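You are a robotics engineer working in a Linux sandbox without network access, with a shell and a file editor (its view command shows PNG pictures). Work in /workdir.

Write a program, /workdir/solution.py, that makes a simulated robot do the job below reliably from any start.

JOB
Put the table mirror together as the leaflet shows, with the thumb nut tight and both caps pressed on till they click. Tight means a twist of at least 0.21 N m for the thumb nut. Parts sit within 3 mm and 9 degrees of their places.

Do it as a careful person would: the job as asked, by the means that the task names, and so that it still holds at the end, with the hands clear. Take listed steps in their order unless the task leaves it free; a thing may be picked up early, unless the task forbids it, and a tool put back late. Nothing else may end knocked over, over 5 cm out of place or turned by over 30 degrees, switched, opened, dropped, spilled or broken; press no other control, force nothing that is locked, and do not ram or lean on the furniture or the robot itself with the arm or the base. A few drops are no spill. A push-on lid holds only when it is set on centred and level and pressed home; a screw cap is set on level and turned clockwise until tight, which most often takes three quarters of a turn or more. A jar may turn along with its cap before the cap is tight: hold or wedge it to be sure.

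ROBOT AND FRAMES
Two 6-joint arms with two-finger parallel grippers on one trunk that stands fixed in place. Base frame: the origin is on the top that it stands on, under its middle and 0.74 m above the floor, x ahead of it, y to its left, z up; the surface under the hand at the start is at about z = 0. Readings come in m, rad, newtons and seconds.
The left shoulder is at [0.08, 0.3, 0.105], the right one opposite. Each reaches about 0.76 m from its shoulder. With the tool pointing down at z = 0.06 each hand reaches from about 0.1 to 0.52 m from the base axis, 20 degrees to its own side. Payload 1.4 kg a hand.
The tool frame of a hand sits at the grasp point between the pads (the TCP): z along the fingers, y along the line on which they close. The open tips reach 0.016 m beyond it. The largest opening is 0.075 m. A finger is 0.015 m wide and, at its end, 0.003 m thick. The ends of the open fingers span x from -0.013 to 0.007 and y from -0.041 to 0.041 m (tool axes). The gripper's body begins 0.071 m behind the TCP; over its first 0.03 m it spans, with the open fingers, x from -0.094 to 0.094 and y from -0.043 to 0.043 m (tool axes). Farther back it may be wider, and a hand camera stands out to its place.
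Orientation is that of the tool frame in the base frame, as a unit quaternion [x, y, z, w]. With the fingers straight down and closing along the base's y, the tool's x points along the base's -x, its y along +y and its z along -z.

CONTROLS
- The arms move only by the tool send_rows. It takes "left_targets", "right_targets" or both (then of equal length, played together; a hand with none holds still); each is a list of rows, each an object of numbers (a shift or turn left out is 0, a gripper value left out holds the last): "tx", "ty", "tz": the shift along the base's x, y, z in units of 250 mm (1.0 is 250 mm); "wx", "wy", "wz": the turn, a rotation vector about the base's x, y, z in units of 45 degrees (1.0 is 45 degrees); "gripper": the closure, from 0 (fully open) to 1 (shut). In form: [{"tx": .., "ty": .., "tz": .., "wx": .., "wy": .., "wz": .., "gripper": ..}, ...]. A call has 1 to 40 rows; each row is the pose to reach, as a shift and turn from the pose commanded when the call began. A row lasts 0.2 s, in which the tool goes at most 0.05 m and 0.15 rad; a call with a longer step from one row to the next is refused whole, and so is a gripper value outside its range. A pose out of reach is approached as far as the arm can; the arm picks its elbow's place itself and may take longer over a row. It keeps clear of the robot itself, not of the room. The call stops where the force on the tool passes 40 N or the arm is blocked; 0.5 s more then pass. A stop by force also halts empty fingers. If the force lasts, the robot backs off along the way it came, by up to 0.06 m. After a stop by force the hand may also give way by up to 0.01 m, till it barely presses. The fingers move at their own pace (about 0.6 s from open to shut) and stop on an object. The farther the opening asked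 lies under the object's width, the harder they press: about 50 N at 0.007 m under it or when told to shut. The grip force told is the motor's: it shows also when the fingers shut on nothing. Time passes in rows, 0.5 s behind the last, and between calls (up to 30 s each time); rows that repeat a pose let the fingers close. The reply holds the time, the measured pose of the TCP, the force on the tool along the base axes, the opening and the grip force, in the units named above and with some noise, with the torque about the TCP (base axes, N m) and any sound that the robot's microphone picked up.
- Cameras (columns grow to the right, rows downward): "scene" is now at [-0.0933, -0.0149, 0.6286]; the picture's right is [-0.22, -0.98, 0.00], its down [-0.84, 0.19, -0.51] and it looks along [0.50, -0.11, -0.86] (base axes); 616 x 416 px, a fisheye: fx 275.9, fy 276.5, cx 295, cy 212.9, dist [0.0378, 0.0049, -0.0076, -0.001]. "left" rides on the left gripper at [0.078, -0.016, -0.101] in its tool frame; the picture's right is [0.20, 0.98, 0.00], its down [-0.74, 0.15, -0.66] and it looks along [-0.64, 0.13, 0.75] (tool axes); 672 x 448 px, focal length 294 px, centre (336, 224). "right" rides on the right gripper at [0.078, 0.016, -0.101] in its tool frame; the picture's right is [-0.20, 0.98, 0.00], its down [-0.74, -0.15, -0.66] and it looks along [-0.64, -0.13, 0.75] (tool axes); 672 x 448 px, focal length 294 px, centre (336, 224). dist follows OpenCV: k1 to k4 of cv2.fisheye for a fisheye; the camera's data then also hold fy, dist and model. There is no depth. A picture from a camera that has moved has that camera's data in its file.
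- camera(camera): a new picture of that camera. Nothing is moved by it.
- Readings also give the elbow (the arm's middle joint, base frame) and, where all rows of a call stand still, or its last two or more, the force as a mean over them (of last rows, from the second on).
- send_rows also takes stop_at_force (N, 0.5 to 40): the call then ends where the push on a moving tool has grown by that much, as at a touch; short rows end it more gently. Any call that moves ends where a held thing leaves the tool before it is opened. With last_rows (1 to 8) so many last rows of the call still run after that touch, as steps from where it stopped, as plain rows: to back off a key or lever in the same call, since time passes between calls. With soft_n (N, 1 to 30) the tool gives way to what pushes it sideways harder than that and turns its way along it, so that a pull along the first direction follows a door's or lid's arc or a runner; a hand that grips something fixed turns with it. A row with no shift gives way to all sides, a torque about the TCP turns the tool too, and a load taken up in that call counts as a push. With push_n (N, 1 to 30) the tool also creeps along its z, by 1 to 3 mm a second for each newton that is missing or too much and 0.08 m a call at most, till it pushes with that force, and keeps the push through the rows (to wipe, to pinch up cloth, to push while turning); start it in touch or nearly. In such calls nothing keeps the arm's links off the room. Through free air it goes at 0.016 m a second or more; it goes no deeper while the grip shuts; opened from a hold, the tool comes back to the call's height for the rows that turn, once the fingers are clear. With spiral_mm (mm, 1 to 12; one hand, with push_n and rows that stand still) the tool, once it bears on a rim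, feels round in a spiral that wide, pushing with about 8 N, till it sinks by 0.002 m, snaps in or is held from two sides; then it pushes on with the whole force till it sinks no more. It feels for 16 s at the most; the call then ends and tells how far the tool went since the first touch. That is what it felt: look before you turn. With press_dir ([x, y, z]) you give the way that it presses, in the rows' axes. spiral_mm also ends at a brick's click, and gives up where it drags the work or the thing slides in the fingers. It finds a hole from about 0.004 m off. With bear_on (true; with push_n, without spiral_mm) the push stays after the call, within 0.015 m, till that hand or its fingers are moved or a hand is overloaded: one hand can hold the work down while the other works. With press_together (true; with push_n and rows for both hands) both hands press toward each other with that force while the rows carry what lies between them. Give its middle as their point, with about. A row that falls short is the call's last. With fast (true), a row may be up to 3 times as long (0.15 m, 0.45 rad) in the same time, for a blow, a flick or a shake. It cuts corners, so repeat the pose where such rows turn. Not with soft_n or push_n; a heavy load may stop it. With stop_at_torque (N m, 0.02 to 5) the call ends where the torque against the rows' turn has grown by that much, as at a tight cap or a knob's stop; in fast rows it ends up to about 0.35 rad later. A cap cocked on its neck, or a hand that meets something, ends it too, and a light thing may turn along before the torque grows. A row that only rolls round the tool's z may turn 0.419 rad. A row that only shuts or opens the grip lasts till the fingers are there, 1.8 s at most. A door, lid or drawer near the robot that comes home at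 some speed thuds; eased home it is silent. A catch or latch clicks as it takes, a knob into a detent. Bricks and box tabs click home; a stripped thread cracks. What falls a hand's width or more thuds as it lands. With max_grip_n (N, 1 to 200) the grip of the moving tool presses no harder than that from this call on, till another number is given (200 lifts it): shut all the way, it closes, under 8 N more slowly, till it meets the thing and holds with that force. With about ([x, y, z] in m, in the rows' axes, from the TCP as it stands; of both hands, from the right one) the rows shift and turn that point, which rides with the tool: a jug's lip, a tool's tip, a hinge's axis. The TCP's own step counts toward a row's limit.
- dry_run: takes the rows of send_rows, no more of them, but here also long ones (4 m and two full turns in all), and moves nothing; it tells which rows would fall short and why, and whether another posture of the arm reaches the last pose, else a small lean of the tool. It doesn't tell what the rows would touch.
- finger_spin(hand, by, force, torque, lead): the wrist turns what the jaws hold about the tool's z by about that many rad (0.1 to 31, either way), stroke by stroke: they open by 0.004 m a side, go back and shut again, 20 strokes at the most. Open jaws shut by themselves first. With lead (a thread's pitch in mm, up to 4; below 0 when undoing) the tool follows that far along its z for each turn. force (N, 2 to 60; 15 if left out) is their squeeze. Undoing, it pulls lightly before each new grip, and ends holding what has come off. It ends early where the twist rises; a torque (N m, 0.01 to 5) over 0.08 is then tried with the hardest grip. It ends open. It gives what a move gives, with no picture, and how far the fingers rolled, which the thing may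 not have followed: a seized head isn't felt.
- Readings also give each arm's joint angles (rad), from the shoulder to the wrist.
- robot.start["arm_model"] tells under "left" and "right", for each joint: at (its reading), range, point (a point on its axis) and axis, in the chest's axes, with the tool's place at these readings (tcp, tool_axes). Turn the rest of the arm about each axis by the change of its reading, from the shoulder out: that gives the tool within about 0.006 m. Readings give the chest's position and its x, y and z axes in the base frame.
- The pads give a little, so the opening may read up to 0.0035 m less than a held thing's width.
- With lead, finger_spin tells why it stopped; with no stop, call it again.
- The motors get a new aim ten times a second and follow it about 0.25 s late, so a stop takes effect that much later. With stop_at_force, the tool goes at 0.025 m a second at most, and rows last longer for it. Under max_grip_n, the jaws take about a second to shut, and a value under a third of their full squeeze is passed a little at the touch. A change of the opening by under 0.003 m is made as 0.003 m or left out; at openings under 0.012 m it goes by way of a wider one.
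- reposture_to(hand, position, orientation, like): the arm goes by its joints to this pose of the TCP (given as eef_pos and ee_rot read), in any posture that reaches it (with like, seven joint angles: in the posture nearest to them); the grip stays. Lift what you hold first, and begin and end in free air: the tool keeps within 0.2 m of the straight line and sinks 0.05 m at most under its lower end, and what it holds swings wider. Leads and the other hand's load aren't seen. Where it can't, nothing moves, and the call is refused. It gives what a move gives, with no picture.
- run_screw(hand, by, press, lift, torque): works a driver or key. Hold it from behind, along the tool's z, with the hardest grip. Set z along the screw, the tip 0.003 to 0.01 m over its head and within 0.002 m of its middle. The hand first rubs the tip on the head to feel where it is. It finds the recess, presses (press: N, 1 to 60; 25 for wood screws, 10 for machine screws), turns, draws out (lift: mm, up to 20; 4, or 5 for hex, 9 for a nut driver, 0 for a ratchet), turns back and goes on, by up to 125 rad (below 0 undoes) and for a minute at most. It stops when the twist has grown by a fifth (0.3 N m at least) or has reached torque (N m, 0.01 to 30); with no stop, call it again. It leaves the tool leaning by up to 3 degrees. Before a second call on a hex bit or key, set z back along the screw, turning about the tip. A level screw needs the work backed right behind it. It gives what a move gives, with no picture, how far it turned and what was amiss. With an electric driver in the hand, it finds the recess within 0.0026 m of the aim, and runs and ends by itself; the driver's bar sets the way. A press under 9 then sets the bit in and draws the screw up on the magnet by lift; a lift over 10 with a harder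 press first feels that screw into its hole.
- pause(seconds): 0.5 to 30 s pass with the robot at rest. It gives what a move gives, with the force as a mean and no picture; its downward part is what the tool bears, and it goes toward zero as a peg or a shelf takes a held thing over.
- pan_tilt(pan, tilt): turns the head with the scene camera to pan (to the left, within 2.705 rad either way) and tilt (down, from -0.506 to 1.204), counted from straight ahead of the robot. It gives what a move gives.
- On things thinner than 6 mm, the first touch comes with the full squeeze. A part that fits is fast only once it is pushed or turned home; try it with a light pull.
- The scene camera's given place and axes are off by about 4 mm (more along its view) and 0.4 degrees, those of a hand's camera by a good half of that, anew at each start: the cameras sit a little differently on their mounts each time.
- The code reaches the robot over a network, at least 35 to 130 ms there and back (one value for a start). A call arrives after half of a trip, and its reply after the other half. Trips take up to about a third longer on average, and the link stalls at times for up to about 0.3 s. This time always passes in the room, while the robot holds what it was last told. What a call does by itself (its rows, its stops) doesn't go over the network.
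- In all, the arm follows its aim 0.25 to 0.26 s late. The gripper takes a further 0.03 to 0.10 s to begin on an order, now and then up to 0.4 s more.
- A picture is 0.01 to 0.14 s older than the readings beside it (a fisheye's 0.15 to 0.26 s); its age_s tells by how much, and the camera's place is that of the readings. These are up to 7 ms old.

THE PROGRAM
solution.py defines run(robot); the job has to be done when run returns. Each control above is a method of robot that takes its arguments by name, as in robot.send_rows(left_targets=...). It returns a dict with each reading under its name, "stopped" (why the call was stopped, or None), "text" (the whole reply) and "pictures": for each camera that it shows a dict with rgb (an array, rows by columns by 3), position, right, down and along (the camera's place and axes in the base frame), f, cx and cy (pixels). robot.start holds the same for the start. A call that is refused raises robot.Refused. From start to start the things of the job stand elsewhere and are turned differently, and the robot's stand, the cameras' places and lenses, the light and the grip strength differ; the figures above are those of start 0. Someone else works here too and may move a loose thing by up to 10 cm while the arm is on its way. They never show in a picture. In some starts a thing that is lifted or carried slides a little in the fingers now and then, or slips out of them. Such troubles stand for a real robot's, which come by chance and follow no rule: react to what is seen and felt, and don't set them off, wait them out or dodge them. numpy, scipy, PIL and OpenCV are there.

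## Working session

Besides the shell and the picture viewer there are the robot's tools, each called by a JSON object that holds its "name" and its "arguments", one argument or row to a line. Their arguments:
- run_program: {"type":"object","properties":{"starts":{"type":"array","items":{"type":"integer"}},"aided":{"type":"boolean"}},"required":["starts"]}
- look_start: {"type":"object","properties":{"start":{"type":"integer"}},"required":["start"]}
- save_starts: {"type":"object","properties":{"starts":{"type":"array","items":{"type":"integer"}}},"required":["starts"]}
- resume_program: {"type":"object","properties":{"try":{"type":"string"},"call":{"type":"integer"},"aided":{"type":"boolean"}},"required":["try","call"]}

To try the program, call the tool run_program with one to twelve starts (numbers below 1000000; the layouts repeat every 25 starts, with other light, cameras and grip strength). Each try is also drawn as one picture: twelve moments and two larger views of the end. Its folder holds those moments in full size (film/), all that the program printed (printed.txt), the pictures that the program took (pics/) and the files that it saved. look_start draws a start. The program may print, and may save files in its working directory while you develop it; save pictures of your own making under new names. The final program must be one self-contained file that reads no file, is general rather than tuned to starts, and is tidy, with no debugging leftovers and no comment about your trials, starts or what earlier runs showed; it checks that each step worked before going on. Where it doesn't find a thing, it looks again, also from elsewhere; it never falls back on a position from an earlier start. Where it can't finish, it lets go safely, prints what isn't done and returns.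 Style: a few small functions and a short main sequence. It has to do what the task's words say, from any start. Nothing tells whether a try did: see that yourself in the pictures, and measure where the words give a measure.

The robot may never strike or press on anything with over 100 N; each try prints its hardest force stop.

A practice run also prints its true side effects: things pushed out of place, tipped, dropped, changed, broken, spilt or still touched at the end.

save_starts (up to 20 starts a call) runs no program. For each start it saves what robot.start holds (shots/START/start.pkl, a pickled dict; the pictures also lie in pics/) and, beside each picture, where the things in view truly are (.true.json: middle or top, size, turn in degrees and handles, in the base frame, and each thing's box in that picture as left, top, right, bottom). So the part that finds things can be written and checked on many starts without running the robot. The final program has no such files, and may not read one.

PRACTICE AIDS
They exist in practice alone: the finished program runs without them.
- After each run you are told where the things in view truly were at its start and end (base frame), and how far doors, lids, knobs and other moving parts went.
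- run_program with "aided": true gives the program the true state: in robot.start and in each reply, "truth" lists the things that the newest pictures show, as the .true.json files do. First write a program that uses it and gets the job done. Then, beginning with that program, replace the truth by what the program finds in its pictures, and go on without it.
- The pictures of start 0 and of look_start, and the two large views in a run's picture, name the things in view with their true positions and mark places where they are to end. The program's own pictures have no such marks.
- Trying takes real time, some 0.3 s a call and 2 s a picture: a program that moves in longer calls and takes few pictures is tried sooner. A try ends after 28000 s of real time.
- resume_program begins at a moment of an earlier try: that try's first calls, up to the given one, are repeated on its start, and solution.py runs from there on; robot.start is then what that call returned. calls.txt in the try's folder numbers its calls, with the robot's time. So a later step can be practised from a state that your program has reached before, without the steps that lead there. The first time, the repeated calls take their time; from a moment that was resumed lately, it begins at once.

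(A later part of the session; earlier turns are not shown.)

```bash
cd /workdir; cat src/h_plan.py
```

```text
# ---------------------------------------------------------------- planning

def behind_leaflet(world, points):
    leaflet = world.belief.pose("leaflet")
    return ((points[..., :2] - leaflet[:2, 3]) @ leaflet[:2, 1] > 0.115) & ("leaflet" not in world.missing)


class Room:
    """Height map of what stands on the table, grown cell by cell so that balls can be looked up."""

    CELL, CORNER, SIZE = 2.5 * MM, np.array([-0.35, -0.8]), (540, 640)

    def __init__(self, world, poses):
        self.world = world
        heights = self.walls(world) * np.int16(1000)
        for name, pose in {**poses, "stand": frame()}.items():
            points = carry(pose, shape_of(name).points)
            np.maximum.at(heights, self.cells(points), (points[:, 2] / MM).astype(np.int16))
        maps, kernels = [heights], [cv2.getStructuringElement(k, (3, 3)) for k in (cv2.MORPH_CROSS, cv2.MORPH_RECT)]
        for k in range(28):
            maps.append(cv2.dilate(maps[-1], kernels[k % 2]))
        self.maps = np.array(maps)

    @classmethod
    def cells(cls, points):
        cells = np.clip(np.round((points[..., :2] - cls.CORNER) / cls.CELL), 0, np.array(cls.SIZE) - 1).astype(int)
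        return cells[..., 0], cells[..., 1]

    @classmethod
    def walls(cls, world):
        """Bars the space behind the leaflet, and all that is not near a place where a thing has been."""
        outside = np.ones(cls.SIZE, np.uint8)
        cv2.fillConvexPoly(outside, cv2.convexHull(np.int32(np.c_[cls.cells(np.array(world.places))[::-1]])), 0)
        grid = np.moveaxis(np.indices(cls.SIZE), 0, -1) * cls.CELL + cls.CORNER
        return (cv2.distanceTransform(outside, cv2.DIST_L2, 5) * cls.CELL > 0.15) | behind_leaflet(world, grid)

    def above(self, points, radii):
        """Height of balls over what is under or beside them."""
        growth = np.clip(np.ceil(radii / self.CELL - 0.01), 0, len(self.maps) - 1).astype(int)
        return points[..., 2] - self.maps[(growth, *self.cells(points))] * MM

    def free(self, arm, angles, margin, opening, load=None, other=None):
        """Which postures keep this margin to the room, and are clear of the robot itself."""
        margin = np.reshape(margin, (-1, 1))
        points = [(FINGER_POINTS + Y * width / 2) * [1, sign, 1] for width in np.ravel(opening) for sign in (-1, 1)]
        points = carry(arm.tool_at(angles), np.vstack(points + ([] if load is None else [load])))
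        middles, radii = arm.balls(angles)
        free = (self.above(points, margin) > margin - 2 * MM).all(1)
        for wide, deep in ((0.6, 1), (0.85, 0.8), (1, 0.53)):
            free &= (self.above(middles[:, 4:], wide * (radii[4:] + margin)) > deep * (radii[4:] + margin)).all(1)
        partner = self.world.partner(arm)
        fixed = np.r_[np.column_stack(partner.balls(partner.angles() if other is None else other)), MAST]
        middles, radii = np.hstack([middles, points[:, ::12]]), np.r_[radii, np.full(len(points[0, ::12]), 0.005)]
        gaps = cdist(middles.reshape(-1, 3), fixed[:, :3]) - fixed[:, 3]
        free &= (gaps.min(1).reshape(len(angles), -1) > radii + 0.012 + margin).all(1)
        own = norm(middles[:, 16:, None] - middles[:, None, :6], axis=-1).min(2) - radii[0] - radii[16:]
        return free & (own > 0.004).all(1) & (arm.room_to_move(angles) > 0.035)

    def route(self, arm, goal, opening, load, margin):
        """Joint waypoints from the arm's posture to the goal, or None. Trees grow from both ends till they meet."""
        ends, rng = np.array([arm.angles(), goal]), self.world.rng

        def advance(start, end):
            angles = np.linspace(start, end, int(norm((end - start) * REACH) / 0.008) + 2)
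            away = cdist(angles * REACH, ends * REACH).min(1)
            free = self.free(arm, angles, np.clip(0.2 * away, 2 * MM, margin), opening, load) | (away < 8 * MM)
            return angles[np.argmin(np.r_[free[1:], False])]

        def grow(tree, target):
            branch = tree[cdist([branch[-1] * REACH for branch in tree], [target * REACH]).argmin()]
            tree.append(branch + [advance(branch[-1], target)])
            return tree[-1]

        def shortened(stops):
            kept = [0]
            while kept[-1] < len(stops) - 1:
                kept.append(next((k for k in range(len(stops) - 1, kept[-1] + 1, -1)
                                  if np.allclose(advance(stops[kept[-1]], stops[k]), stops[k])), kept[-1] + 1))
            return [stops[k] for k in kept]

        trees, target = [[[end]] for end in ends], goal
        for k in range(200):
            near, far = trees[k % 2], trees[1 - k % 2]
            out = grow(near, target)
            back = grow(far, out[-1])
            if np.allclose(out[-1], back[-1]):
                return shortened((out + back[-2::-1])[::-1 if k % 2 else 1])
            target = far[rng.integers(len(far))][-1] + rng.normal(size=6) * rng.uniform(0.05, 0.3)
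        return None


def grasps(name, height, yaws, pitches, x=0, back=0):
    """Tool poses in a part's frame, by style and by the part's symmetry; x and height are the pads'."""
    return [turns(name) @ frame(np.array([x, 0, height]) * MM, Z * yaw * DEG) @ spin(np.pi - pitch * DEG, Y)
            @ frame(-Z * (8 + back) * MM) for yaw in yaws for pitch in pitches]


def askew(styles):
    """The same grasps with the pads at a slant, for tight corners. The part swings square as they close."""
    slanted = [(style, spin(yaw * DEG) @ style @ PADS @ spin(roll * DEG, X) @ inv(PADS))
               for style in styles for roll in (-18, -9, 0, 9, 18) for yaw in range(-24, 25, 8)]
    return [new for old, new in slanted if old[0, :, 1] @ new[0, :, 1] > np.cos(18.5 * DEG)]


# The grasps in which a part can be fitted, and those that only serve to bring it nearer or to right it.
FITTING = {
    "foot": grasps("foot", 50, range(0, 180, 20), (0, 20, 35)),
    "column": grasps("column", 33, [15], (0, 15, 30, 45)),
    "crossbar": grasps("crossbar", 9.5, [0], (0, 12, -15)) + grasps("crossbar", 11, [0], (24, 36, -30)),
    "nut": grasps("nut", 11, [15], [0]),
    "post": grasps("post", 42, [0, 90], (0, 15, 25, 35, 45, -20, -35)),
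    "mirror": grasps("mirror", 0, [0], (0, 15, 25, 35, 45, -20, -35), back=8)
    + grasps("mirror", 0, [0], (25, 40, 55, -30), back=35),
    "cap": grasps("cap", 12, [0], (15, 22, 30, -20, -32)) + grasps("cap", 13, [0], (38, 45)),
}
STEEP = [sign * pitch for pitch in (50, 70, 90, 140, 160, 180) for sign in (1, -1)]
MAKESHIFT = {
    "foot": [],
    "column": grasps("column", 30, [15], STEEP[:6], back=3) + askew(grasps("column", 33, [15], (45, -40))),
    "crossbar": grasps("crossbar", 18, range(0, 360, 90), (0, 20, 40), x=80) + grasps("crossbar", 18, [90], STEEP, 80, 3),
    "nut": grasps("nut", 11, [15], [20]) + grasps("nut", 6, [15], STEEP, back=3)
    + askew(grasps("nut", 12.5, [15], (30, 43, -30, -40))),
    "post": grasps("post", 48, [0, 90], STEEP[:6], back=3),
    "mirror": [],
    "cap": grasps("cap", 10, [0], STEEP, back=3) + askew(grasps("cap", 13, [0], (32, 45, -35))),
}
GRASPS = {name: np.array(FITTING[name] + MAKESHIFT[name]) for name in FITTING}
# How a part can rest on the table: tipped by so many degrees toward a direction; and how much further
# it may be tipped when it is let go.
RESTS = {"foot": ([(0, 0)], 0), "column": ([(0, 15), (90, 15)], 10), "crossbar": ([(0, 90), (90, 90), (180, 90)], 15),
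         "nut": ([(0, 15), (90, 15), (180, 15)], 15), "post": ([(0, 0), (90, 0), (90, 90)], 4), "mirror": ([], 0),
         "cap": ([(0, 0), (90, 0), (180, 0)], 15)}
# The steps in the leaflet's order: what the part sits on, its seat there (x, z), and its way into the seat.
SEATS = {"column": ("foot", 0, 16, 71), "crossbar": ("foot", 0, 66, 21), "nut": ("foot", 0, 75.7, 11.3),
         "post 1": ("crossbar", 80, 9.7, 22), "post 2": ("crossbar", -80, 9.7, 22), "mirror": ("crossbar", 0, 95.5, 22),
         "cap 1": ("post 1", 0, 94, 8), "cap 2": ("post 2", 0, 94, 8)}
STEPS = ("foot", *SEATS)
DEPTH = {"holder": 18, "rack": 12}
REST = {"nut": 7.7 * MM, "cap": 1 * MM}  # how far over its seat a part rests till it is turned or pressed
HOVER = 10 * MM
RELAY = 3  # the effort of setting a part down on the way and taking it anew


def seat_on_parent(step):
    return frame(np.array([SEATS[step][1], 0, SEATS[step][2]]) * MM)


def seat_on_foot(step):
    return frame() if step == "foot" else seat_on_foot(SEATS[step][0]) @ seat_on_parent(step)


def seat(world, step):
    """Where a part belongs now. The mirror goes between the tops of the posts, however these lean."""
    if step == "mirror":
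        a, b = ((world.belief.pose(post) @ frame(Z * 0.102))[:3, 3] for post in ("post 1", "post 2"))
        return frame((a + b) / 2 - Z * 0.0162, Z * np.arctan2(a[1] - b[1], a[0] - b[0]))
    return world.belief.pose(SEATS[step][0]) @ seat_on_parent(step)


def lift_for(world, name):
    """How far a part must rise to be clear of what it stands on or in."""
    parent = world.belief.parent[name]
    return (0 if parent is None else DEPTH.get(parent) or SEATS[name][3]) * MM + HOVER


def gape(name):
    """How far the fingers open beside a part."""
    return (WIDTH[kind(name)] + 20) * MM


def effort(arm, tools, lift, room=None, name=None):
    """How awkward it is to hold the tool at these poses and straight above; infinite where it can't be."""
    costs, fine = np.full(tools.shape[:-2], np.inf), (tools[..., 2, 2] < -0.5) & (abs(tools[..., 2, 1]) < 0.4)
    if not fine.any():
        return costs
    tools = tools[fine]
    low, high = arm.solve(tools), arm.solve(frame(Z * lift) @ tools)
    leeway = np.minimum(arm.room_to_move(low), arm.room_to_move(high))
    cost = np.where(leeway > 0.05, 0.08 / np.clip(leeway - 0.03, 0.01, 0.4), np.inf)
    cost += 1.5 * norm(tools[:, :2, 3] - arm.pivots[0, :2], axis=-1)
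    cost += 1.5 * (1 + tools[:, 2, 2]) + 0.3 * (tools[:, 2, 0] > 0.1) + 2 * abs(tools[:, 2, 1])
    for angles, margin, penalty in ((low, 0, np.inf), (high, 0, np.inf), (low, 3 * MM, 1)):
        live = np.isfinite(cost)
        if room and live.any():
            free = room.free(arm, angles[live], margin, (WIDTH[kind(name)] * MM, gape(name)), other=PARK)
            cost[live] += np.where(free, 0, penalty)
    costs[fine] = cost
    return costs


def efforts(world, name, poses, lift, room=None, seating=False, thorough=False):
    """Effort of holding a part at these poses, by arm and style of grasp. A cap is seated across the mirror."""
    styles, count = GRASPS[kind(name)][:, ::1 + (seating and kind(name) == "cap")], len(FITTING[kind(name)])
    costs = np.full(poses.shape[:-2] + (2, len(styles)), np.inf)
    for group in (slice(count), slice(count, count if seating else None)):
        if thorough or np.isinf(costs).all():
            tools = poses[..., None, None, :, :] @ styles[group]
            costs[..., group] = np.stack([effort(arm, tools, lift, room, name).min(-1) for arm in world.arms.values()], -2)
    costs[..., count:] += 1
    return costs + 2 * RELAY * np.maximum(0, np.arccos(np.clip(-styles[:, 0, 2, 2], -1, 1)) - 1)


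def seat_efforts(world, step, seats, room=None):
    return efforts(world, step, seats, SEATS[step][3] * MM + HOVER, room, seating=True)


def pick_efforts(world, name, poses, thorough=False):
    """The same for taking a part from among things at these poses."""
    room = Room(world, {other: pose for other, pose in poses.items() if other != name})
    return efforts(world, name, poses[name], lift_for(world, name), room, thorough=thorough)


def least(costs):
    return costs.min((-1, -2))


def step_effort(step, picks, seats):
    """Effort of a whole step. Posts and mirror can't be set down on the way."""
    direct = least(picks + seats)
    return direct if step in STORED else np.minimum(direct, least(picks) + least(seats) + RELAY)


def spots(world, name, room, yaws, rest=np.eye(4)):
    """Places on a grid at which a part would rest on free table."""
    places = np.mgrid[0.1:0.5:0.02, -0.36:0.37:0.02, 0:1].reshape(3, -1).T
    places = frame(places[:, None], np.outer(yaws, Z) * DEG).reshape(-1, 4, 4)
    points = carry(places @ rest, shape_of(name).hull) * [1, 1, 0]
    points = np.concatenate([points * share + places[:, None, :3, 3] * (1 - share) for share in (1, 0.6, 0.2)], 1)
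    bases = [arm.pivots[0] * [1, 1, 0] for arm in world.arms.values()]
    apart = cdist(points.reshape(-1, 3), bases).reshape(len(places), -1).min(1) > 0.11
    return places[apart & (room.above(points, np.array(0.015)) >= 0).all(1)]


def site_effort(world, site, picks):
    """Effort of all steps with the foot at this site, taking the finished mirror apart in thought."""
    start = world.poses()
    poses, total = {**start, "foot": site, **{step: site @ seat_on_foot(step) for step in SEATS}}, 0
    room = Room(world, poses)
    if not all(room.free(arm, PARK[None], 15 * MM, OPEN, other=PARK) for arm in world.arms.values()):
        return np.inf
    for step in reversed(SEATS):
        if np.isfinite(total):
            poses[step] = start[step]
            seats = seat_efforts(world, step, site @ seat_on_foot(step), Room(world, poses))
            total += step_effort(step, pick_efforts(world, step, poses), seats)
    if np.isfinite(total) and not np.allclose(site[:2, 3], start["foot"][:2, 3]):
        total += least(picks["foot"] + pick_efforts(world, "foot", poses))
    return total


def choose_site(world):
    """Where the foot should stand so that every step is within easy reach."""
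    poses = world.poses()
    picks = {name: pick_efforts(world, name, world.poses(*STEPS[:k])) for k, name in enumerate(STEPS)}
    sites = np.r_[poses["foot"] @ turns("foot"), spots(world, "foot", Room(world, world.poses("foot")), range(0, 360, 15))]
    costs = np.r_[-1, -1, np.zeros(len(sites) - 2)]
    for step in sorted(SEATS, key=lambda step: step not in STORED):
        live = np.isfinite(costs)
        if live.any():
            costs[live] += step_effort(step, picks[step], seat_efforts(world, step, sites[live] @ seat_on_foot(step)))
    ranked = []
    while np.isfinite(costs.min()) and len(ranked) < 80 and np.isfinite([cost for cost, _ in ranked]).sum() < 6:
        k = costs.argmin()
        ranked.append((site_effort(world, sites[k], picks), k))
        costs[norm((sites - sites[k])[:, :2] @ [0.06, 0, 0, 1], axis=1) < 0.03] += 0.5
        costs[k] = np.inf
    if not ranked or np.isinf(min(ranked)[0]):
        raise Trouble("no place on the table suits all steps")
    return sites[min(ranked)[1]]
```

```bash
cd /workdir; cat src/i_search.py src/k_main.py
```

```text
# ---------------------------------------------------------------- searching

# In the order of the search: the least score at which a thing counts as seen on the table.
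SCORES = {"leaflet": 0.45, "foot": 0.7, "rack": 0.6, "holder": 0.7, "crossbar": 0.7, "mirror": 0.7, "post 1": 0.8,
          "post 2": 0.8, "column": 0.85, "cap 1": 0.68, "cap 2": 0.68, "nut": 0.8}
TABLE = np.mgrid[0:0.8:0.02, -0.56:0.57:0.02, 0.01:1].reshape(3, -1).T
NEAR = 0.36


def rests(world, name):
    """The ways in which a thing may lie on the table. Only one that has been handled can have fallen over."""
    return [resting(name, *way) for way in RESTS[kind(name)][0]] if name in world.handled else [frame()]


def extent(name, pose):
    return norm(shape_of(name).hull @ pose[:2, :3].T, axis=1).max()


def rate_places(world, view, name, rest, riders):
    """Rated places all over the table at which the picture looks like a thing with what rides on it."""
    shape, back = shape_of(name), inv(view.pose)
    step = max(4 * MM, 0.8 * shape.grain)
    grid = np.mgrid[-0.1:0.82:step, -0.6:0.6:step, 0:1].reshape(3, -1).T
    seen = carry(back, grid)
    grid = grid[view.inside(view.project(seen)) & (seen[:, 2] > 0.03) & ~behind_leaflet(world, grid)
                & (norm(seen, axis=1) < 2.2 * view.pose[2, 3])]
    arc, found = 2 * np.pi / (shape.symmetry if abs(rest[2, 2]) > 0.9 else 2), []
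    rate, others = view.rater(name), [(view.rater(other), pose) for other, pose in riders.items()]
    for turn in spin(np.arange(0, arc, 1.5 * step / extent(name, rest) if arc > 0.6 else arc)):
        places = grid[grid @ turn[:3, 1] > 0.2] if name == "leaflet" else grid
        shifts = places @ back[:3, :3].T
        ratings = rate(back @ turn @ rest, shifts)
        live = np.flatnonzero(ratings > 0.1)
        if others:
            ratings[live] += np.mean([other(back @ turn @ pose, shifts[live]) for other, pose in others], 0)
            ratings /= 2
        found += [(ratings[k], frame(places[k]) @ turn, rest) for k in live[np.argsort(-ratings[live])[:60]]]
    return found


def try_pose(view, name, pose, riders):
    """Fits a thing that is thought to rest on the table near a pose."""
    things, seen, grain = view.things, inv(view.pose) @ pose, shape_of(name).grain
    sigma = grain * np.array([1, 1, 0.01, 0.1, 0.1, min(1 / extent(name, pose), 40)])
    view.things = {**things, **{other: seen @ place for other, place in riders.items()}}
    fit = view.fit(name, seen, covariance(sigma, level(pose)), seen)
    view.things = things
    return fit or Fit(seen, None, 0.4, 0, -np.inf)


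def best_guess(world, view, name, decoys):
    """The score and pose of what is most like a thing in a picture, by colour, size and edges."""
    riders = {other: world.belief.relate(name, other)[0] for other in SEATS if name in world.belief.lineage(other)[1:]}
    found = [place for rest in rests(world, name) for place in rate_places(world, view, name, rest, riders)]
    guesses = [(0, None)]
    while found and len(guesses) < 6:
        rating, place, rest = max(found, key=lambda option: option[0])
        found = [option for option in found if norm((option[1] - place)[:3, 3]) > 3 * shape_of(name).grain]
        fit = try_pose(view, name, place @ rest, riders)
        guesses.append(((rating + fit.share / 2) * 0.7 ** failures(decoys, name, place), view.pose @ fit.pose))
    return max(guesses, key=lambda guess: guess[0])


def likeliest_rest(world, view, name):
    """Of the ways in which a thing may lie where it is believed to be, the pose whose edges fit best."""
    ways, pose = rests(world, name), world.belief.pose(name)
    places = pose @ inv(max(ways, key=lambda way: way[2, :3] @ pose[2, :3])) @ spin(np.arange(4) * np.pi / 2)
    fits = [try_pose(view, name, place @ way, {}) for place in places for way in ways]
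    return view.pose @ max(fits, key=lambda fit: fit.evidence).pose


def failures(decoys, name, pose):
    """How often such a thing was thought to be at this place and was not."""
    return sum(other == kind(name) and norm((place - pose)[:2, 3]) < 0.03 for other, place in decoys)


def dropped_in(world, view, name, decoys):
    """Enters a lost part as sitting in its stand or on its seat, if the picture does not speak against that."""
    homes = [STORED[name]] if name in STORED else []
    if name in SEATS and world.done.issuperset(STEPS[:STEPS.index(name)]):
        parent = SEATS[name][0]
        homes.append((parent, inv(world.belief.pose(parent)) @ frame(Z * REST.get(kind(name), 0)) @ seat(world, name)))
    for parent, pose in homes:
        if parent in view.things and not failures(decoys, name, world.belief.pose(parent) @ pose):
            view.things[name] = view.things[parent] @ pose
            if view.presence(name) > 0.5:
                world.mount(name, parent, pose)
                return True
            del view.things[name]
    return False


def enter(world, view, name, pose):
    """Enters a thing as seen on the table at this pose."""
    pose = turned_like(pose, world.belief.pose(name), name) if pose[2, 2] > 0.9 else pose
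    world.put(name, pose, spread([30, 30, 0.1], [0.1, 0.1, 15]))
    world.belief.insist(view.camera, name, inv(view.pose) @ pose,
                        spread([4, 4, 99], [99, 99, min(0.25 / extent(name, pose), 15)]), level(pose))


def discover(world, view, name, decoys):
    """Enters a missing thing if the picture shows it. It stays in doubt till it has been seen from near."""
    if not (name in world.handled and dropped_in(world, view, name, decoys)):
        score, pose = best_guess(world, view, name, decoys)
        if score < SCORES[name]:
            return
        enter(world, view, name, pose)
        world.places.append(pose[:3, 3])
    world.missing.remove(name)
    world.arrange(view)
    if name != "leaflet":
        world.measure(view, name)
        world.unsure.add(name)


def confirmed(world, view, name, found):
    """Whether a look from near bears out a thing that is in doubt."""
    if world.belief.parent[name] is not None:
        return found or world.seek(view, name) or name in world.done and view.presence(name) > ABSENT
    if len(rests(world, name)) > 1:
        enter(world, view, name, likeliest_rest(world, view, name))
        found = world.measure(view, name)
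    return found or world.seek(view, name)


def is_near(view, name):
    return norm(view.things[name][:3, 3]) < NEAR


def inspect(world, view, decoys):
    """Checks the known things against a picture. Only a look from near settles whether one is there."""
    for name, found in world.measure_all(view).items():
        on_table = world.belief.parent[name] is None
        if name not in view.things or found is None:
            continue
        if name not in world.unsure or not is_near(view, name):
            if not found and on_table and name in LOOSE and view.presence(name) < 2 * ABSENT:
                world.unsure.add(name)
        elif confirmed(world, view, name, found):
            world.unsure.remove(name)
        else:
            decoys.append((kind(name), world.belief.pose(name)))
            world.lose(name)
        world.arrange(view)
    for name in SCORES:
        if name in world.missing:
            discover(world, view, name, decoys)


def clearness(view, points):
    """How well a view would show small things at these points, from 0 to 1."""
    points = carry(inv(view.pose), points)
    shows = view.visible(points) & (abs(view.project(points) - view.centre) < 0.87 * view.centre).all(1)
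    return shows * np.interp(norm(points, axis=1), [0.3, NEAR, 0.6], [1, 0.6, 0.1])


def vantage(world, points, weights):
    """The free arm and the posture from which its camera sees the most of these weighted points."""
    room, rng, options = Room(world, world.poses()), world.rng, []
    lowest = 0.2 if world.missing & {"foot", *FIXED} else 0.14
    for side, arm in world.arms.items():
        aims = points[rng.choice(len(points), 2000, p=weights / weights.sum())] - arm.pivots[0]
        angles = rng.uniform([-0.4, -0.8, 0.4, -0.5, 1.1, -1.6], [0.4, 1, 2.4, 0.3, 2.04, 1.6], (2000, 6))
        angles[:, 0] += np.arctan2(aims[:, 1], aims[:, 0])
        angles[:, 3] += np.pi - angles[:, 1] - angles[:, 2]
        angles = angles[abs(arm.tool_at(angles)[:, 2, 3] - lowest - 0.05) < 0.05]
        view = View(side + " camera", world.robot.start["pictures"][side])
        for posture in angles[room.free(arm, angles, 0.03, OPEN, other=PARK)][:0 if arm.held else 80]:
            world.arrange(view, posture)
            options.append((clearness(view, points) ** 2 @ weights, side, posture))
    if not options:
        raise Trouble("no hand can get to where it could look")
    _, side, posture = max(options, key=lambda option: option[0])
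    return world.arms[side], posture


def worth_seeing(world, unseen):
    """Points to look at and their weights: round the things in doubt, and where a missing one may be."""
    points = []
    for name in sorted(world.unsure):
        pose = world.belief.pose(name)
        middle = carry(pose, shape_of(name).hull).mean(0)
        points.append(middle + ring(0.7 * extent(name, pose) + 0.012, 0.008, 8))
    weights = [np.full(8, 1 / 8)] * len(points)
    if world.missing:
        for name in world.missing & world.handled:
            unseen = unseen / (0.15 + norm(TABLE[:, :2] - world.belief.pose(name)[:2, 3], axis=1)) ** 2
        points, weights = points + [TABLE], weights + [2 * unseen / unseen.sum()]
    return np.vstack(points), np.concatenate(weights)


def search(world):
    """Looks from ever new places till every thing is found and none is in doubt."""
    reach = cdist(TABLE, [arm.pivots[1] for arm in world.arms.values()]).min(1)
    unseen, decoys, cameras = np.interp(reach, [0.5, 0.7], [1, 0.02]), [], ["scene"]
    if world.missing:
        world.park()
        cameras += SIDES
    for _ in range(12):
        for camera in cameras:
            view = world.view(camera)
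            inspect(world, view, decoys)
            unseen *= 1 - 0.9 * (view.visible(carry(inv(view.pose), TABLE)) if camera == "scene" else clearness(view, TABLE))
        if not world.missing and not world.unsure:
            return
        unseen *= (Room(world, world.poses()).above(TABLE, np.array(0.005)) > 0) + 0.02 * ~behind_leaflet(world, TABLE)
        arm, posture = vantage(world, *worth_seeing(world, unseen))
        world.approach(arm, posture, OPEN)
        cameras = [arm.side] + ["scene"] * bool(world.missing)
    world.unsure &= world.handled - world.done
    if world.missing or world.unsure:
        world.setbacks += 1
        raise Trouble("not found: " + ", ".join(sorted(world.missing | world.unsure)))


def wake_up(world):
    """Clears the view, and learns how much the joints drag and where the hands' cameras sit."""
    world.take(world.robot.pan_tilt(pan=0, tilt=1.05))
    for side, arm in world.arms.items():
        world.follow(arm, np.linspace(arm.solve(frame(Z * 0.025) @ world.belief.pose(side)), PARK, 8))
        for sign in (1, -1, 1, -1, 1, 0):
            world.follow(arm, [PARK + 0.025 * sign])
        view = world.view(side)
        view.things = {}
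        world.measure(view, "hand " + side)


# ---------------------------------------------------------------- the job

def put_away(world):
    """Puts a held part back in its stand or on the table."""
    arm = world.holder()
    if arm and arm.held in STORED:
        stand, pose = STORED[arm.held]
        insert(world, arm, stand, lambda: world.belief.pose(stand) @ pose, DEPTH[stand] * MM)
    elif arm:
        set_down(world, arm, *halfway(world, arm))


def place_foot(world):
    """Stands the foot where all the work can be reached."""
    put_away(world)
    site, poses = choose_site(world), world.poses()
    if np.allclose(site[:2, 3], poses["foot"][:2, 3]):
        world.put("foot", site)
    else:
        costs = pick_efforts(world, "foot", poses) + pick_efforts(world, "foot", {**poses, "foot": site})
        set_down(world, pick(world, "foot", costs), site, site)


def fit_part(world, step):
    """Puts a part on its seat, and fastens it if it is the nut or a cap."""
    if world.holder() and world.holder().held != step:
        put_away(world)
    if world.belief.parent[step] != SEATS[step][0]:
        insert(world, fetch(world, step), SEATS[step][0], lambda: seat(world, step), SEATS[step][3] * MM)
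    if step == "nut":
        tighten(world)
    if kind(step) == "cap" and not world.clicked:
        press_home(world, step)


def assemble(world):
    """Does the leaflet's steps in turn, looking round before each and trying again after a setback."""
    for _ in range(40):
        left = [step for step in STEPS if step not in world.done]
        if not left or world.setbacks > 5:
            return
        try:
            search(world)
            step = next(step for step in STEPS if step not in world.done)
            place_foot(world) if step == "foot" else fit_part(world, step)
            world.done.add(step)
            world.setbacks, world.clicked = 0, False
            print(f"done: {step}")
        except (Trouble, world.robot.Refused) as trouble:
            world.setbacks += 1
            print(f"setback: {trouble}")


def run(robot):
    world = World(robot)
    for stage in (wake_up, assemble, put_away, World.park):
        try:
            stage(world)
        except (Trouble, robot.Refused) as trouble:
            print(f"setback: {trouble}")
    left = [step for step in STEPS if step not in world.done]
    print("not done: " + ", ".join(left) if left else "the mirror is assembled")
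```

```bash
cd /workdir; cat src/j_skills.py
```

```text
# ---------------------------------------------------------------- handling

EXITS = np.array([(0, 0, -1), (0.6, 0, -0.8), (1, 0, -0.2), (-0.6, 0, -0.8)])
SUNK = {"crossbar": 4, "nut": 9}  # a part is in once it is less than so many millimetres over its seat; else 5
COARSE, FAIR = spread([2.5, 2.5, 2], [2, 2, 3]), spread([1.6, 1.2, 1.2], [1.5, 1.5, 2.5])


def ranked(costs):
    """Where the finite costs are, the lowest first."""
    return np.argsort(costs, None)[:np.isfinite(costs).sum()]


def choices(world, name, costs):
    """Arms and styles of grasp by rising effort; after setbacks, in a somewhat shuffled order."""
    for k in ranked(costs + world.rng.uniform(0, 0.3 * max(world.setbacks - 1, 0), costs.shape))[:30]:
        yield world.arms[SIDES[k // costs.shape[1]]], k % costs.shape[1]
    raise Trouble(f"the {name} is out of reach")


def clear_way(room, arm, start, end, name):
    """Whether the hand, open for a part, can go straight from one pose to another."""
    return room.free(arm, arm.solve(line(start, end, 0.008)), 0, gape(name), other=PARK).all()


def doorways(world, arm, tool, name):
    """Poses from which the open hand can go straight to a grasp, and to which it can withdraw."""
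    room, exits = Room(world, world.poses()), np.r_[EXITS, [-tool[2, :3]]]
    doors = tool @ frame(np.vstack([exits * depth for depth in (0.04, 0.055, 0.07, 0.085, 0.1, 0.03)]))
    for margin in (12 * MM, 6 * MM, 2 * MM):
        for door in doors[room.free(arm, arm.solve(doors), margin, [0, gape(name), OPEN], other=PARK)]:
            if clear_way(room, arm, tool, door, name):
                yield door


def way_in(world, arm, name, holds):
    """The easiest of these tool poses in a part's frame to which there is a free way, and its doorway; or None."""
    tools = world.belief.pose(name) @ holds
    costs = effort(arm, tools, lift_for(world, name), Room(world, world.poses(name)), name)
    return next(((holds[k], door) for k in ranked(costs) for door in doorways(world, arm, tools[k], name)), None)


def withdraw(world, arm, name):
    """Opens the fingers and draws the hand back from a part."""
    world.grip(arm, gape(name))
    tool = world.belief.pose(arm.side)
    world.glide(arm, next(doorways(world, arm, tool, name), tool @ frame(-Z * 0.03)))


def seize(world, arm, name):
    """Shuts the fingers, and makes sure that they have the part."""
    world.grip(arm, 0)
    if not -4 < arm.opening / MM - WIDTH[kind(name)] < 5:
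        world.unsure.add(name)
        withdraw(world, arm, name)
        raise Trouble(f"the fingers have missed the {name}")


def raised(arm, tool, lift):
    """The pose so far above another, with as much to spare as the arm's reach allows."""
    poses = frame(np.outer(lift + np.array([0, 5, 10, 15]) * MM, Z)) @ tool
    return poses[(arm.room_to_move(arm.solve(poses[1:])) > 0.05).sum()]


def steer(world, arm, mover, goal, tolerance, *needed):
    """Looks and corrects till the tool or its load is at the goal, a function that gives the pose."""
    for looks in range(4):
        if arm.held:
            world.unsettle(arm.held, 1)
        world.look(arm, *needed)
        seen = world.belief.pose(mover)
        for attempt in range(6):
            if (abs(world.offset(mover, goal())) < tolerance * (1 + 0.2 * attempt)).all():
                if norm(world.offset(mover, seen)[:3]) < (3 + looks) * MM:
                    return
                break
            world.glide(arm, goal() @ world.belief.relate(mover, arm.side)[0])
    raise Trouble(f"the {arm.side} hand does not get to its place")


def reach_for(world, arm, name, holds):
    """Brings the open fingers round a part, in the easiest of these tool poses in its frame."""
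    belief = world.belief
    for attempt in range(3):
        way = way_in(world, arm, name, holds)
        if way is None:
            raise Trouble(f"no free way to the {name}")
        hold, door = way
        if attempt and clear_way(Room(world, world.poses()), arm, belief.pose(arm.side), belief.pose(name) @ hold, name):
            break
        world.approach(arm, arm.solve(door), gape(name))
        world.look(arm, name)
    world.glide(arm, frame(Z * MM) @ belief.pose(name) @ hold)
    steer(world, arm, arm.side, lambda: belief.pose(name) @ hold, FAIR, name)
    return hold


def squaring(name, hold):
    """How a part swings between the closing pads till its flats lie on them."""
    flats = GRASPS[kind(name)][0, :, :3, 1] @ hold[:3, :3]
    turn = np.cross(flats[flats[:, 1].argmax()], Y) * (kind(name) in ("column", "nut", "cap"))
    return PADS @ frame(turn=turn) @ inv(PADS)


def pick(world, name, costs):
    """Takes a part and lifts it clear."""
    belief, styles = world.belief, GRASPS[kind(name)]
    arm, style = next((arm, k) for arm, k in choices(world, name, costs) if way_in(world, arm, name, styles[k]))
    hold, lift = reach_for(world, arm, name, styles[style]), lift_for(world, name)
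    world.handled.add(name)
    seize(world, arm, name)
    arm.held, swing = name, squaring(name, hold)
    belief.attach(name, arm.side)
    belief.value[name], hold = swing @ belief.value[name], hold @ inv(swing)
    belief.loosen(name, spread([0.7, 2, 0.7], [3, 1, 3]), hold)
    belief.insist(name, arm.side, hold, spread([9, 0.2, 9], [0.5, 9, 0.5]))
    world.glide(arm, raised(arm, belief.pose(arm.side), lift), pace=0.008)
    world.unsettle(name, 2)
    world.look(arm, name)
    return arm


def carry_effort(world, arm, poses, lift, room=None):
    """Effort of bringing the held part to these poses as it is held, for each turn that it allows."""
    return effort(arm, poses[..., None, :, :] @ turns(arm.held) @ inv(world.belief.value[arm.held]), lift, room, arm.held)


def bring(world, arm, pose, lift):
    """Carries the held part to above a pose."""
    costs = carry_effort(world, arm, pose, lift, Room(world, world.poses(arm.held)))
    costs = np.minimum(costs, carry_effort(world, arm, pose, lift) + 9)
    if np.isinf(costs.min()):
        raise Trouble(f"the place for the {arm.held} is out of reach")
    tool = pose @ turns(arm.held)[costs.argmin()] @ inv(world.belief.value[arm.held])
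    world.approach(arm, arm.solve(raised(arm, tool, lift)))


def lower(world, arm, goal, way, lag):
    """Lowers the held part bit by bit till it lags so far behind, then eases off."""
    belief, height = world.belief, way + 2 * MM
    tool = goal @ inv(belief.value[arm.held])
    while height > -2.5 * MM and belief.pose(arm.held)[2, 3] - goal[2, 3] < height + lag:
        height = max(height - (4 if height > way - 5 * MM else 10) * MM, -3 * MM)
        world.glide(arm, frame(Z * height) @ tool, pace=0.004, press=True)
    world.glide(arm, belief.pose(arm.side))


def release(world, arm, parent, pose):
    """Lets go of the held part, which should come to rest at this pose, withdraws and looks at it."""
    name, arm.held = arm.held, None
    if parent:
        world.mount(name, parent, inv(world.belief.pose(parent)) @ pose)
    else:
        world.put(name, pose)
    withdraw(world, arm, name)
    world.look(arm, name)


def set_down(world, arm, spot, rest):
    """Lets go of the held part at one pose on the table, from which it should settle into the other."""
    name = arm.held

    def goal():
        return turned_like(spot, world.belief.pose(name), name)

    bring(world, arm, spot, HOVER)
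    steer(world, arm, name, lambda: frame(Z * 8 * MM) @ goal(), COARSE, name)
    lower(world, arm, goal(), 6 * MM, 3 * MM)
    release(world, arm, None, rest)


def insert(world, arm, parent, place, way):
    """Puts the held part into its place, a function that gives the pose, from so far above."""
    name, bases = arm.held, world.belief.lineage(parent)
    fine = spread([0.7, 0.7, 1.6], [1, 1, 0.7 * MM / shape_of(name).radius / DEG])

    def goal():
        return turned_like(place(), world.belief.pose(name), name)

    def sunk():
        error = world.offset(name, goal())
        return norm(error[:2]) < 5 * MM and error[2] < SUNK.get(kind(name), 5) * MM

    bring(world, arm, place(), way + HOVER)
    for _ in range(3):
        world.jostle(0.5)
        steer(world, arm, name, lambda: frame(Z * (way + 3 * MM)) @ goal(), fine, bases[-1], parent, name)
        lower(world, arm, goal(), way, 5 * MM)
        if not sunk():
            world.command(arm, [{}] * 3, push_n=5, spiral_mm=4, press_dir=[0, 0, -1])
            world.jostle(3)
            world.unsettle(name, 3)
            world.look(arm, bases[-1], name)
        if sunk():
            world.jostle(1)
            return release(world, arm, parent, frame(Z * REST.get(kind(name), 0)) @ place())
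        world.rise(arm, way + 5 * MM - world.offset(name, goal())[2])
    raise Trouble(f"the {name} does not go into its place")


def halfway(world, arm, seats=None):
    """Where to let go of the held part and how it then rests, to be taken on to where these efforts apply."""
    name, room, options = arm.held, Room(world, world.poses(arm.held)), [(np.inf,)]
    ways, spare = RESTS[kind(name)]

    def total(places, loose, rest, room=None):
        onward = efforts(world, name, places @ rest, HOVER, room)
        onward = 0 if seats is None else np.minimum(least(onward + seats), least(onward) + 3 * RELAY)
        return carry_effort(world, arm, places @ loose, HOVER, room).min(-1) + onward

    for (tip, yaw), tilt in itertools.product(ways, sorted({0, spare, -spare}, key=abs)):
        loose, rest = resting(name, tip + tilt, yaw), resting(name, tip, yaw)
        places = spots(world, name, room, np.arange(0, 360 if tip or tilt else 360 / shape_of(name).symmetry, 30), rest)
        places = world.rng.permutation(places[np.isfinite(carry_effort(world, arm, places @ loose, HOVER)).any(-1)])[:600]
        if len(places) and min(option[0] for option in options) > 3 * RELAY:
            places = places[np.argsort(total(places, loose, rest))[:80]]
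            costs = total(places, loose, rest, room) + tip / 90 + abs(tilt) / 15
            options.append((costs.min(), places[costs.argmin()] @ loose, places[costs.argmin()] @ rest))
    cost, *poses = min(options, key=lambda option: option[0])
    if np.isinf(cost):
        raise Trouble(f"no free spot for the {name}")
    return poses


def fetch(world, step):
    """Gets a part into a grasp that suits its seat, setting it down on the way where need be."""
    lift, lean = SEATS[step][3] * MM + HOVER, {"nut": 25, "mirror": 60, "post": 55}.get(kind(step), 48) * DEG
    for _ in range(5):
        room = Room(world, world.poses(step))
        seats = seat_efforts(world, step, seat(world, step), room)
        onward = np.minimum(seats, 3 * RELAY)
        arm = world.holder() or pick(world, step, pick_efforts(world, step, world.poses(), thorough=True) + onward)
        if step == "mirror" or (-world.belief.value[step][2, 2] > np.cos(lean)
                                and np.isfinite(carry_effort(world, arm, seat(world, step), lift, room)).any()):
            return arm
        set_down(world, arm, *halfway(world, arm, seats))
    raise Trouble(f"no grasp of the {step} suits its seat")


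# ---------------------------------------------------------------- fastening

TWIST = 0.34  # N m beyond the arm's own friction: safely tight, and well short of stripping the thread
PITCH = 1 * MM / (2 * np.pi)
FINGERTIPS = np.concatenate(grasps("cap", 18, (0, 30, 60), (0, 15, 25, 35, 45), back=6.5)) @ frame(-X * 5 * MM)


def over_nut(world, yaws, heights=0):
    """Tool poses that hold the nut turned by these angles on the foot, and so much higher than now."""
    heights = world.belief.value["nut"][2, 3] + heights
    return world.belief.pose("foot") @ frame(np.multiply.outer(heights, Z), np.multiply.outer(yaws, Z)) @ GRASPS["nut"][0, 0]


def plan_stroke(world):
    """The arm, the angles at which its clockwise stroke begins and ends, and where its wrist is unrolled."""
    yaws, room, options = np.arange(0, 720, 15) * DEG, Room(world, world.poses("nut")), []
    for side, arm in world.arms.items():
        tools = over_nut(world, yaws)
        costs, rolls = effort(arm, tools, HOVER, room, "nut"), abs(arm.solve(tools)[:, 5])
        for first, count in itertools.product(range(24), (4, 6, 8, 10, 12)):
            span = slice(first, first + count + 1)
            options.append((costs[span].mean() + rolls[span].min() - 0.1 * count, side,
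                            yaws[first + count], yaws[first], yaws[span][rolls[span].argmin()]))
    cost, side, *angles = min(options)
    if np.isinf(cost):
        raise Trouble("no hand can turn the nut")
    return world.arms[side], *angles


def on_flats(world, yaw):
    """The nearest angle at which the pads lie on flats of the nut."""
    return yaw + (unframe(world.belief.value["nut"])[5] - yaw + 15 * DEG) % (30 * DEG) - 15 * DEG


def swivel(world, arm, start, end, push=0, pace=0.12, **options):
    """Turns the hand about the nut's axis while pushing down. Gives the reply."""
    yaws = np.linspace(start, end, 2 + int(abs(end - start) / pace))[1:]
    path = arm.solve(over_nut(world, yaws, (yaws - start) * PITCH * (push > 0)))
    return world.follow(arm, [angles + arm.give(angles, push) for angles in path], press=push > 0, **options)


def let_go_of_nut(world, arm, start):
    """Opens the fingers after a turn that began at this angle. Gives the angle at which it ended."""
    belief, near = world.belief, start - np.pi / 2
    yaw = near - world.offset(arm.side, over_nut(world, near))[5]
    height = max(belief.value["nut"][2, 3] + (yaw - start) * PITCH, seat_on_parent("nut")[2, 3])
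    world.mount("nut", "foot", frame(Z * height, Z * yaw))
    swivel(world, arm, yaw, yaw, opening=gape("nut"))
    belief.loosen("foot", spread([1, 1, 0], [0, 0, 3]))
    world.unsettle("crossbar", 1)
    return yaw


def cinch(world, arm, start, yaw):
    """Turns the nut in small steps while feeling the twist. Gives the last angle and whether it is tight."""
    def step(k, push):
        return swivel(world, arm, yaw - 2 * DEG * (k - 1), yaw - 2 * DEG * k, push)[arm.side + "_moment"][2]

    swivel(world, arm, start, yaw + 10 * DEG)
    friction = np.mean([step(k, 0) for k in range(-4, 1)][1:])
    world.grip(arm, 0)
    for k in range(24):
        twist = step(k, min(6 + 0.6 * k, 14)) - friction
        if twist > TWIST or k > 7 and twist < 0.08:
            break
    return let_go_of_nut(world, arm, yaw), twist > TWIST


def tighten(world):
    """Runs the nut down stroke by stroke, and tightens it."""
    def above_seat():
        return world.offset("nut", seat(world, "nut"))[2]

    arm, first, last, unrolled = plan_stroke(world)
    yaw = on_flats(world, first - 10 * DEG)
    reach_for(world, arm, "nut", inv(world.belief.pose("nut")) @ over_nut(world, np.array([yaw])))
    for stroke in range(int(10 * 2 * np.pi / (first - last))):
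        seize(world, arm, "nut")
        swivel(world, arm, yaw, yaw, 4)
        pace = 0.07 if above_seat() < 2.5 * MM else 0.12
        stopped = swivel(world, arm, yaw, last, 4, pace, stop_at_torque=0.2)["stopped"]
        yaw, tight = let_go_of_nut(world, arm, yaw), False
        if stopped or stroke % 3 == 0:
            world.look(arm, "foot", "nut")
        if stopped and above_seat() < 3 * MM:
            yaw, tight = cinch(world, arm, yaw, on_flats(world, unrolled + 10 * DEG))
        if tight:
            withdraw(world, arm, "nut")
            return world.look(arm, "foot")
        end, yaw = yaw, on_flats(world, first - 10 * DEG)
        swivel(world, arm, end, yaw)
    raise Trouble("the nut does not get tight")


def press_home(world, name):
    """Presses a cap down with the shut fingers till it clicks."""
    belief, room = world.belief, Room(world, world.poses(name))
    costs = np.array([effort(arm, belief.pose(name) @ FINGERTIPS, 2 * HOVER, room, name) for arm in world.arms.values()])
    parked = [[norm(arm.angles() - PARK) < 0.1] for arm in world.arms.values()]
    arm, k = next(choices(world, name, costs + 0.3 * np.array(parked)))
    world.approach(arm, arm.solve(frame(Z * 2 * HOVER) @ belief.pose(name) @ FINGERTIPS[k]), 0)
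    steer(world, arm, arm.side, lambda: frame(Z * 5 * MM) @ belief.pose(name) @ FINGERTIPS[k], FAIR, "foot", name)
    touch = belief.pose(name) @ FINGERTIPS[k]
    world.glide(arm, frame(-Z * 2 * MM) @ touch, pace=0.003, press=True)
    for force in range(7, 36, 4):
        if not world.clicked:
            world.follow(arm, [arm.solve(touch) + arm.give(arm.solve(touch), force)], press=True)
    world.follow(arm, [arm.solve(touch)])
    world.rise(arm, 2 * HOVER)
    world.jostle(1)
    if not world.clicked:
        world.unsure.add(name)
        raise Trouble(f"the {name} has not clicked")
```

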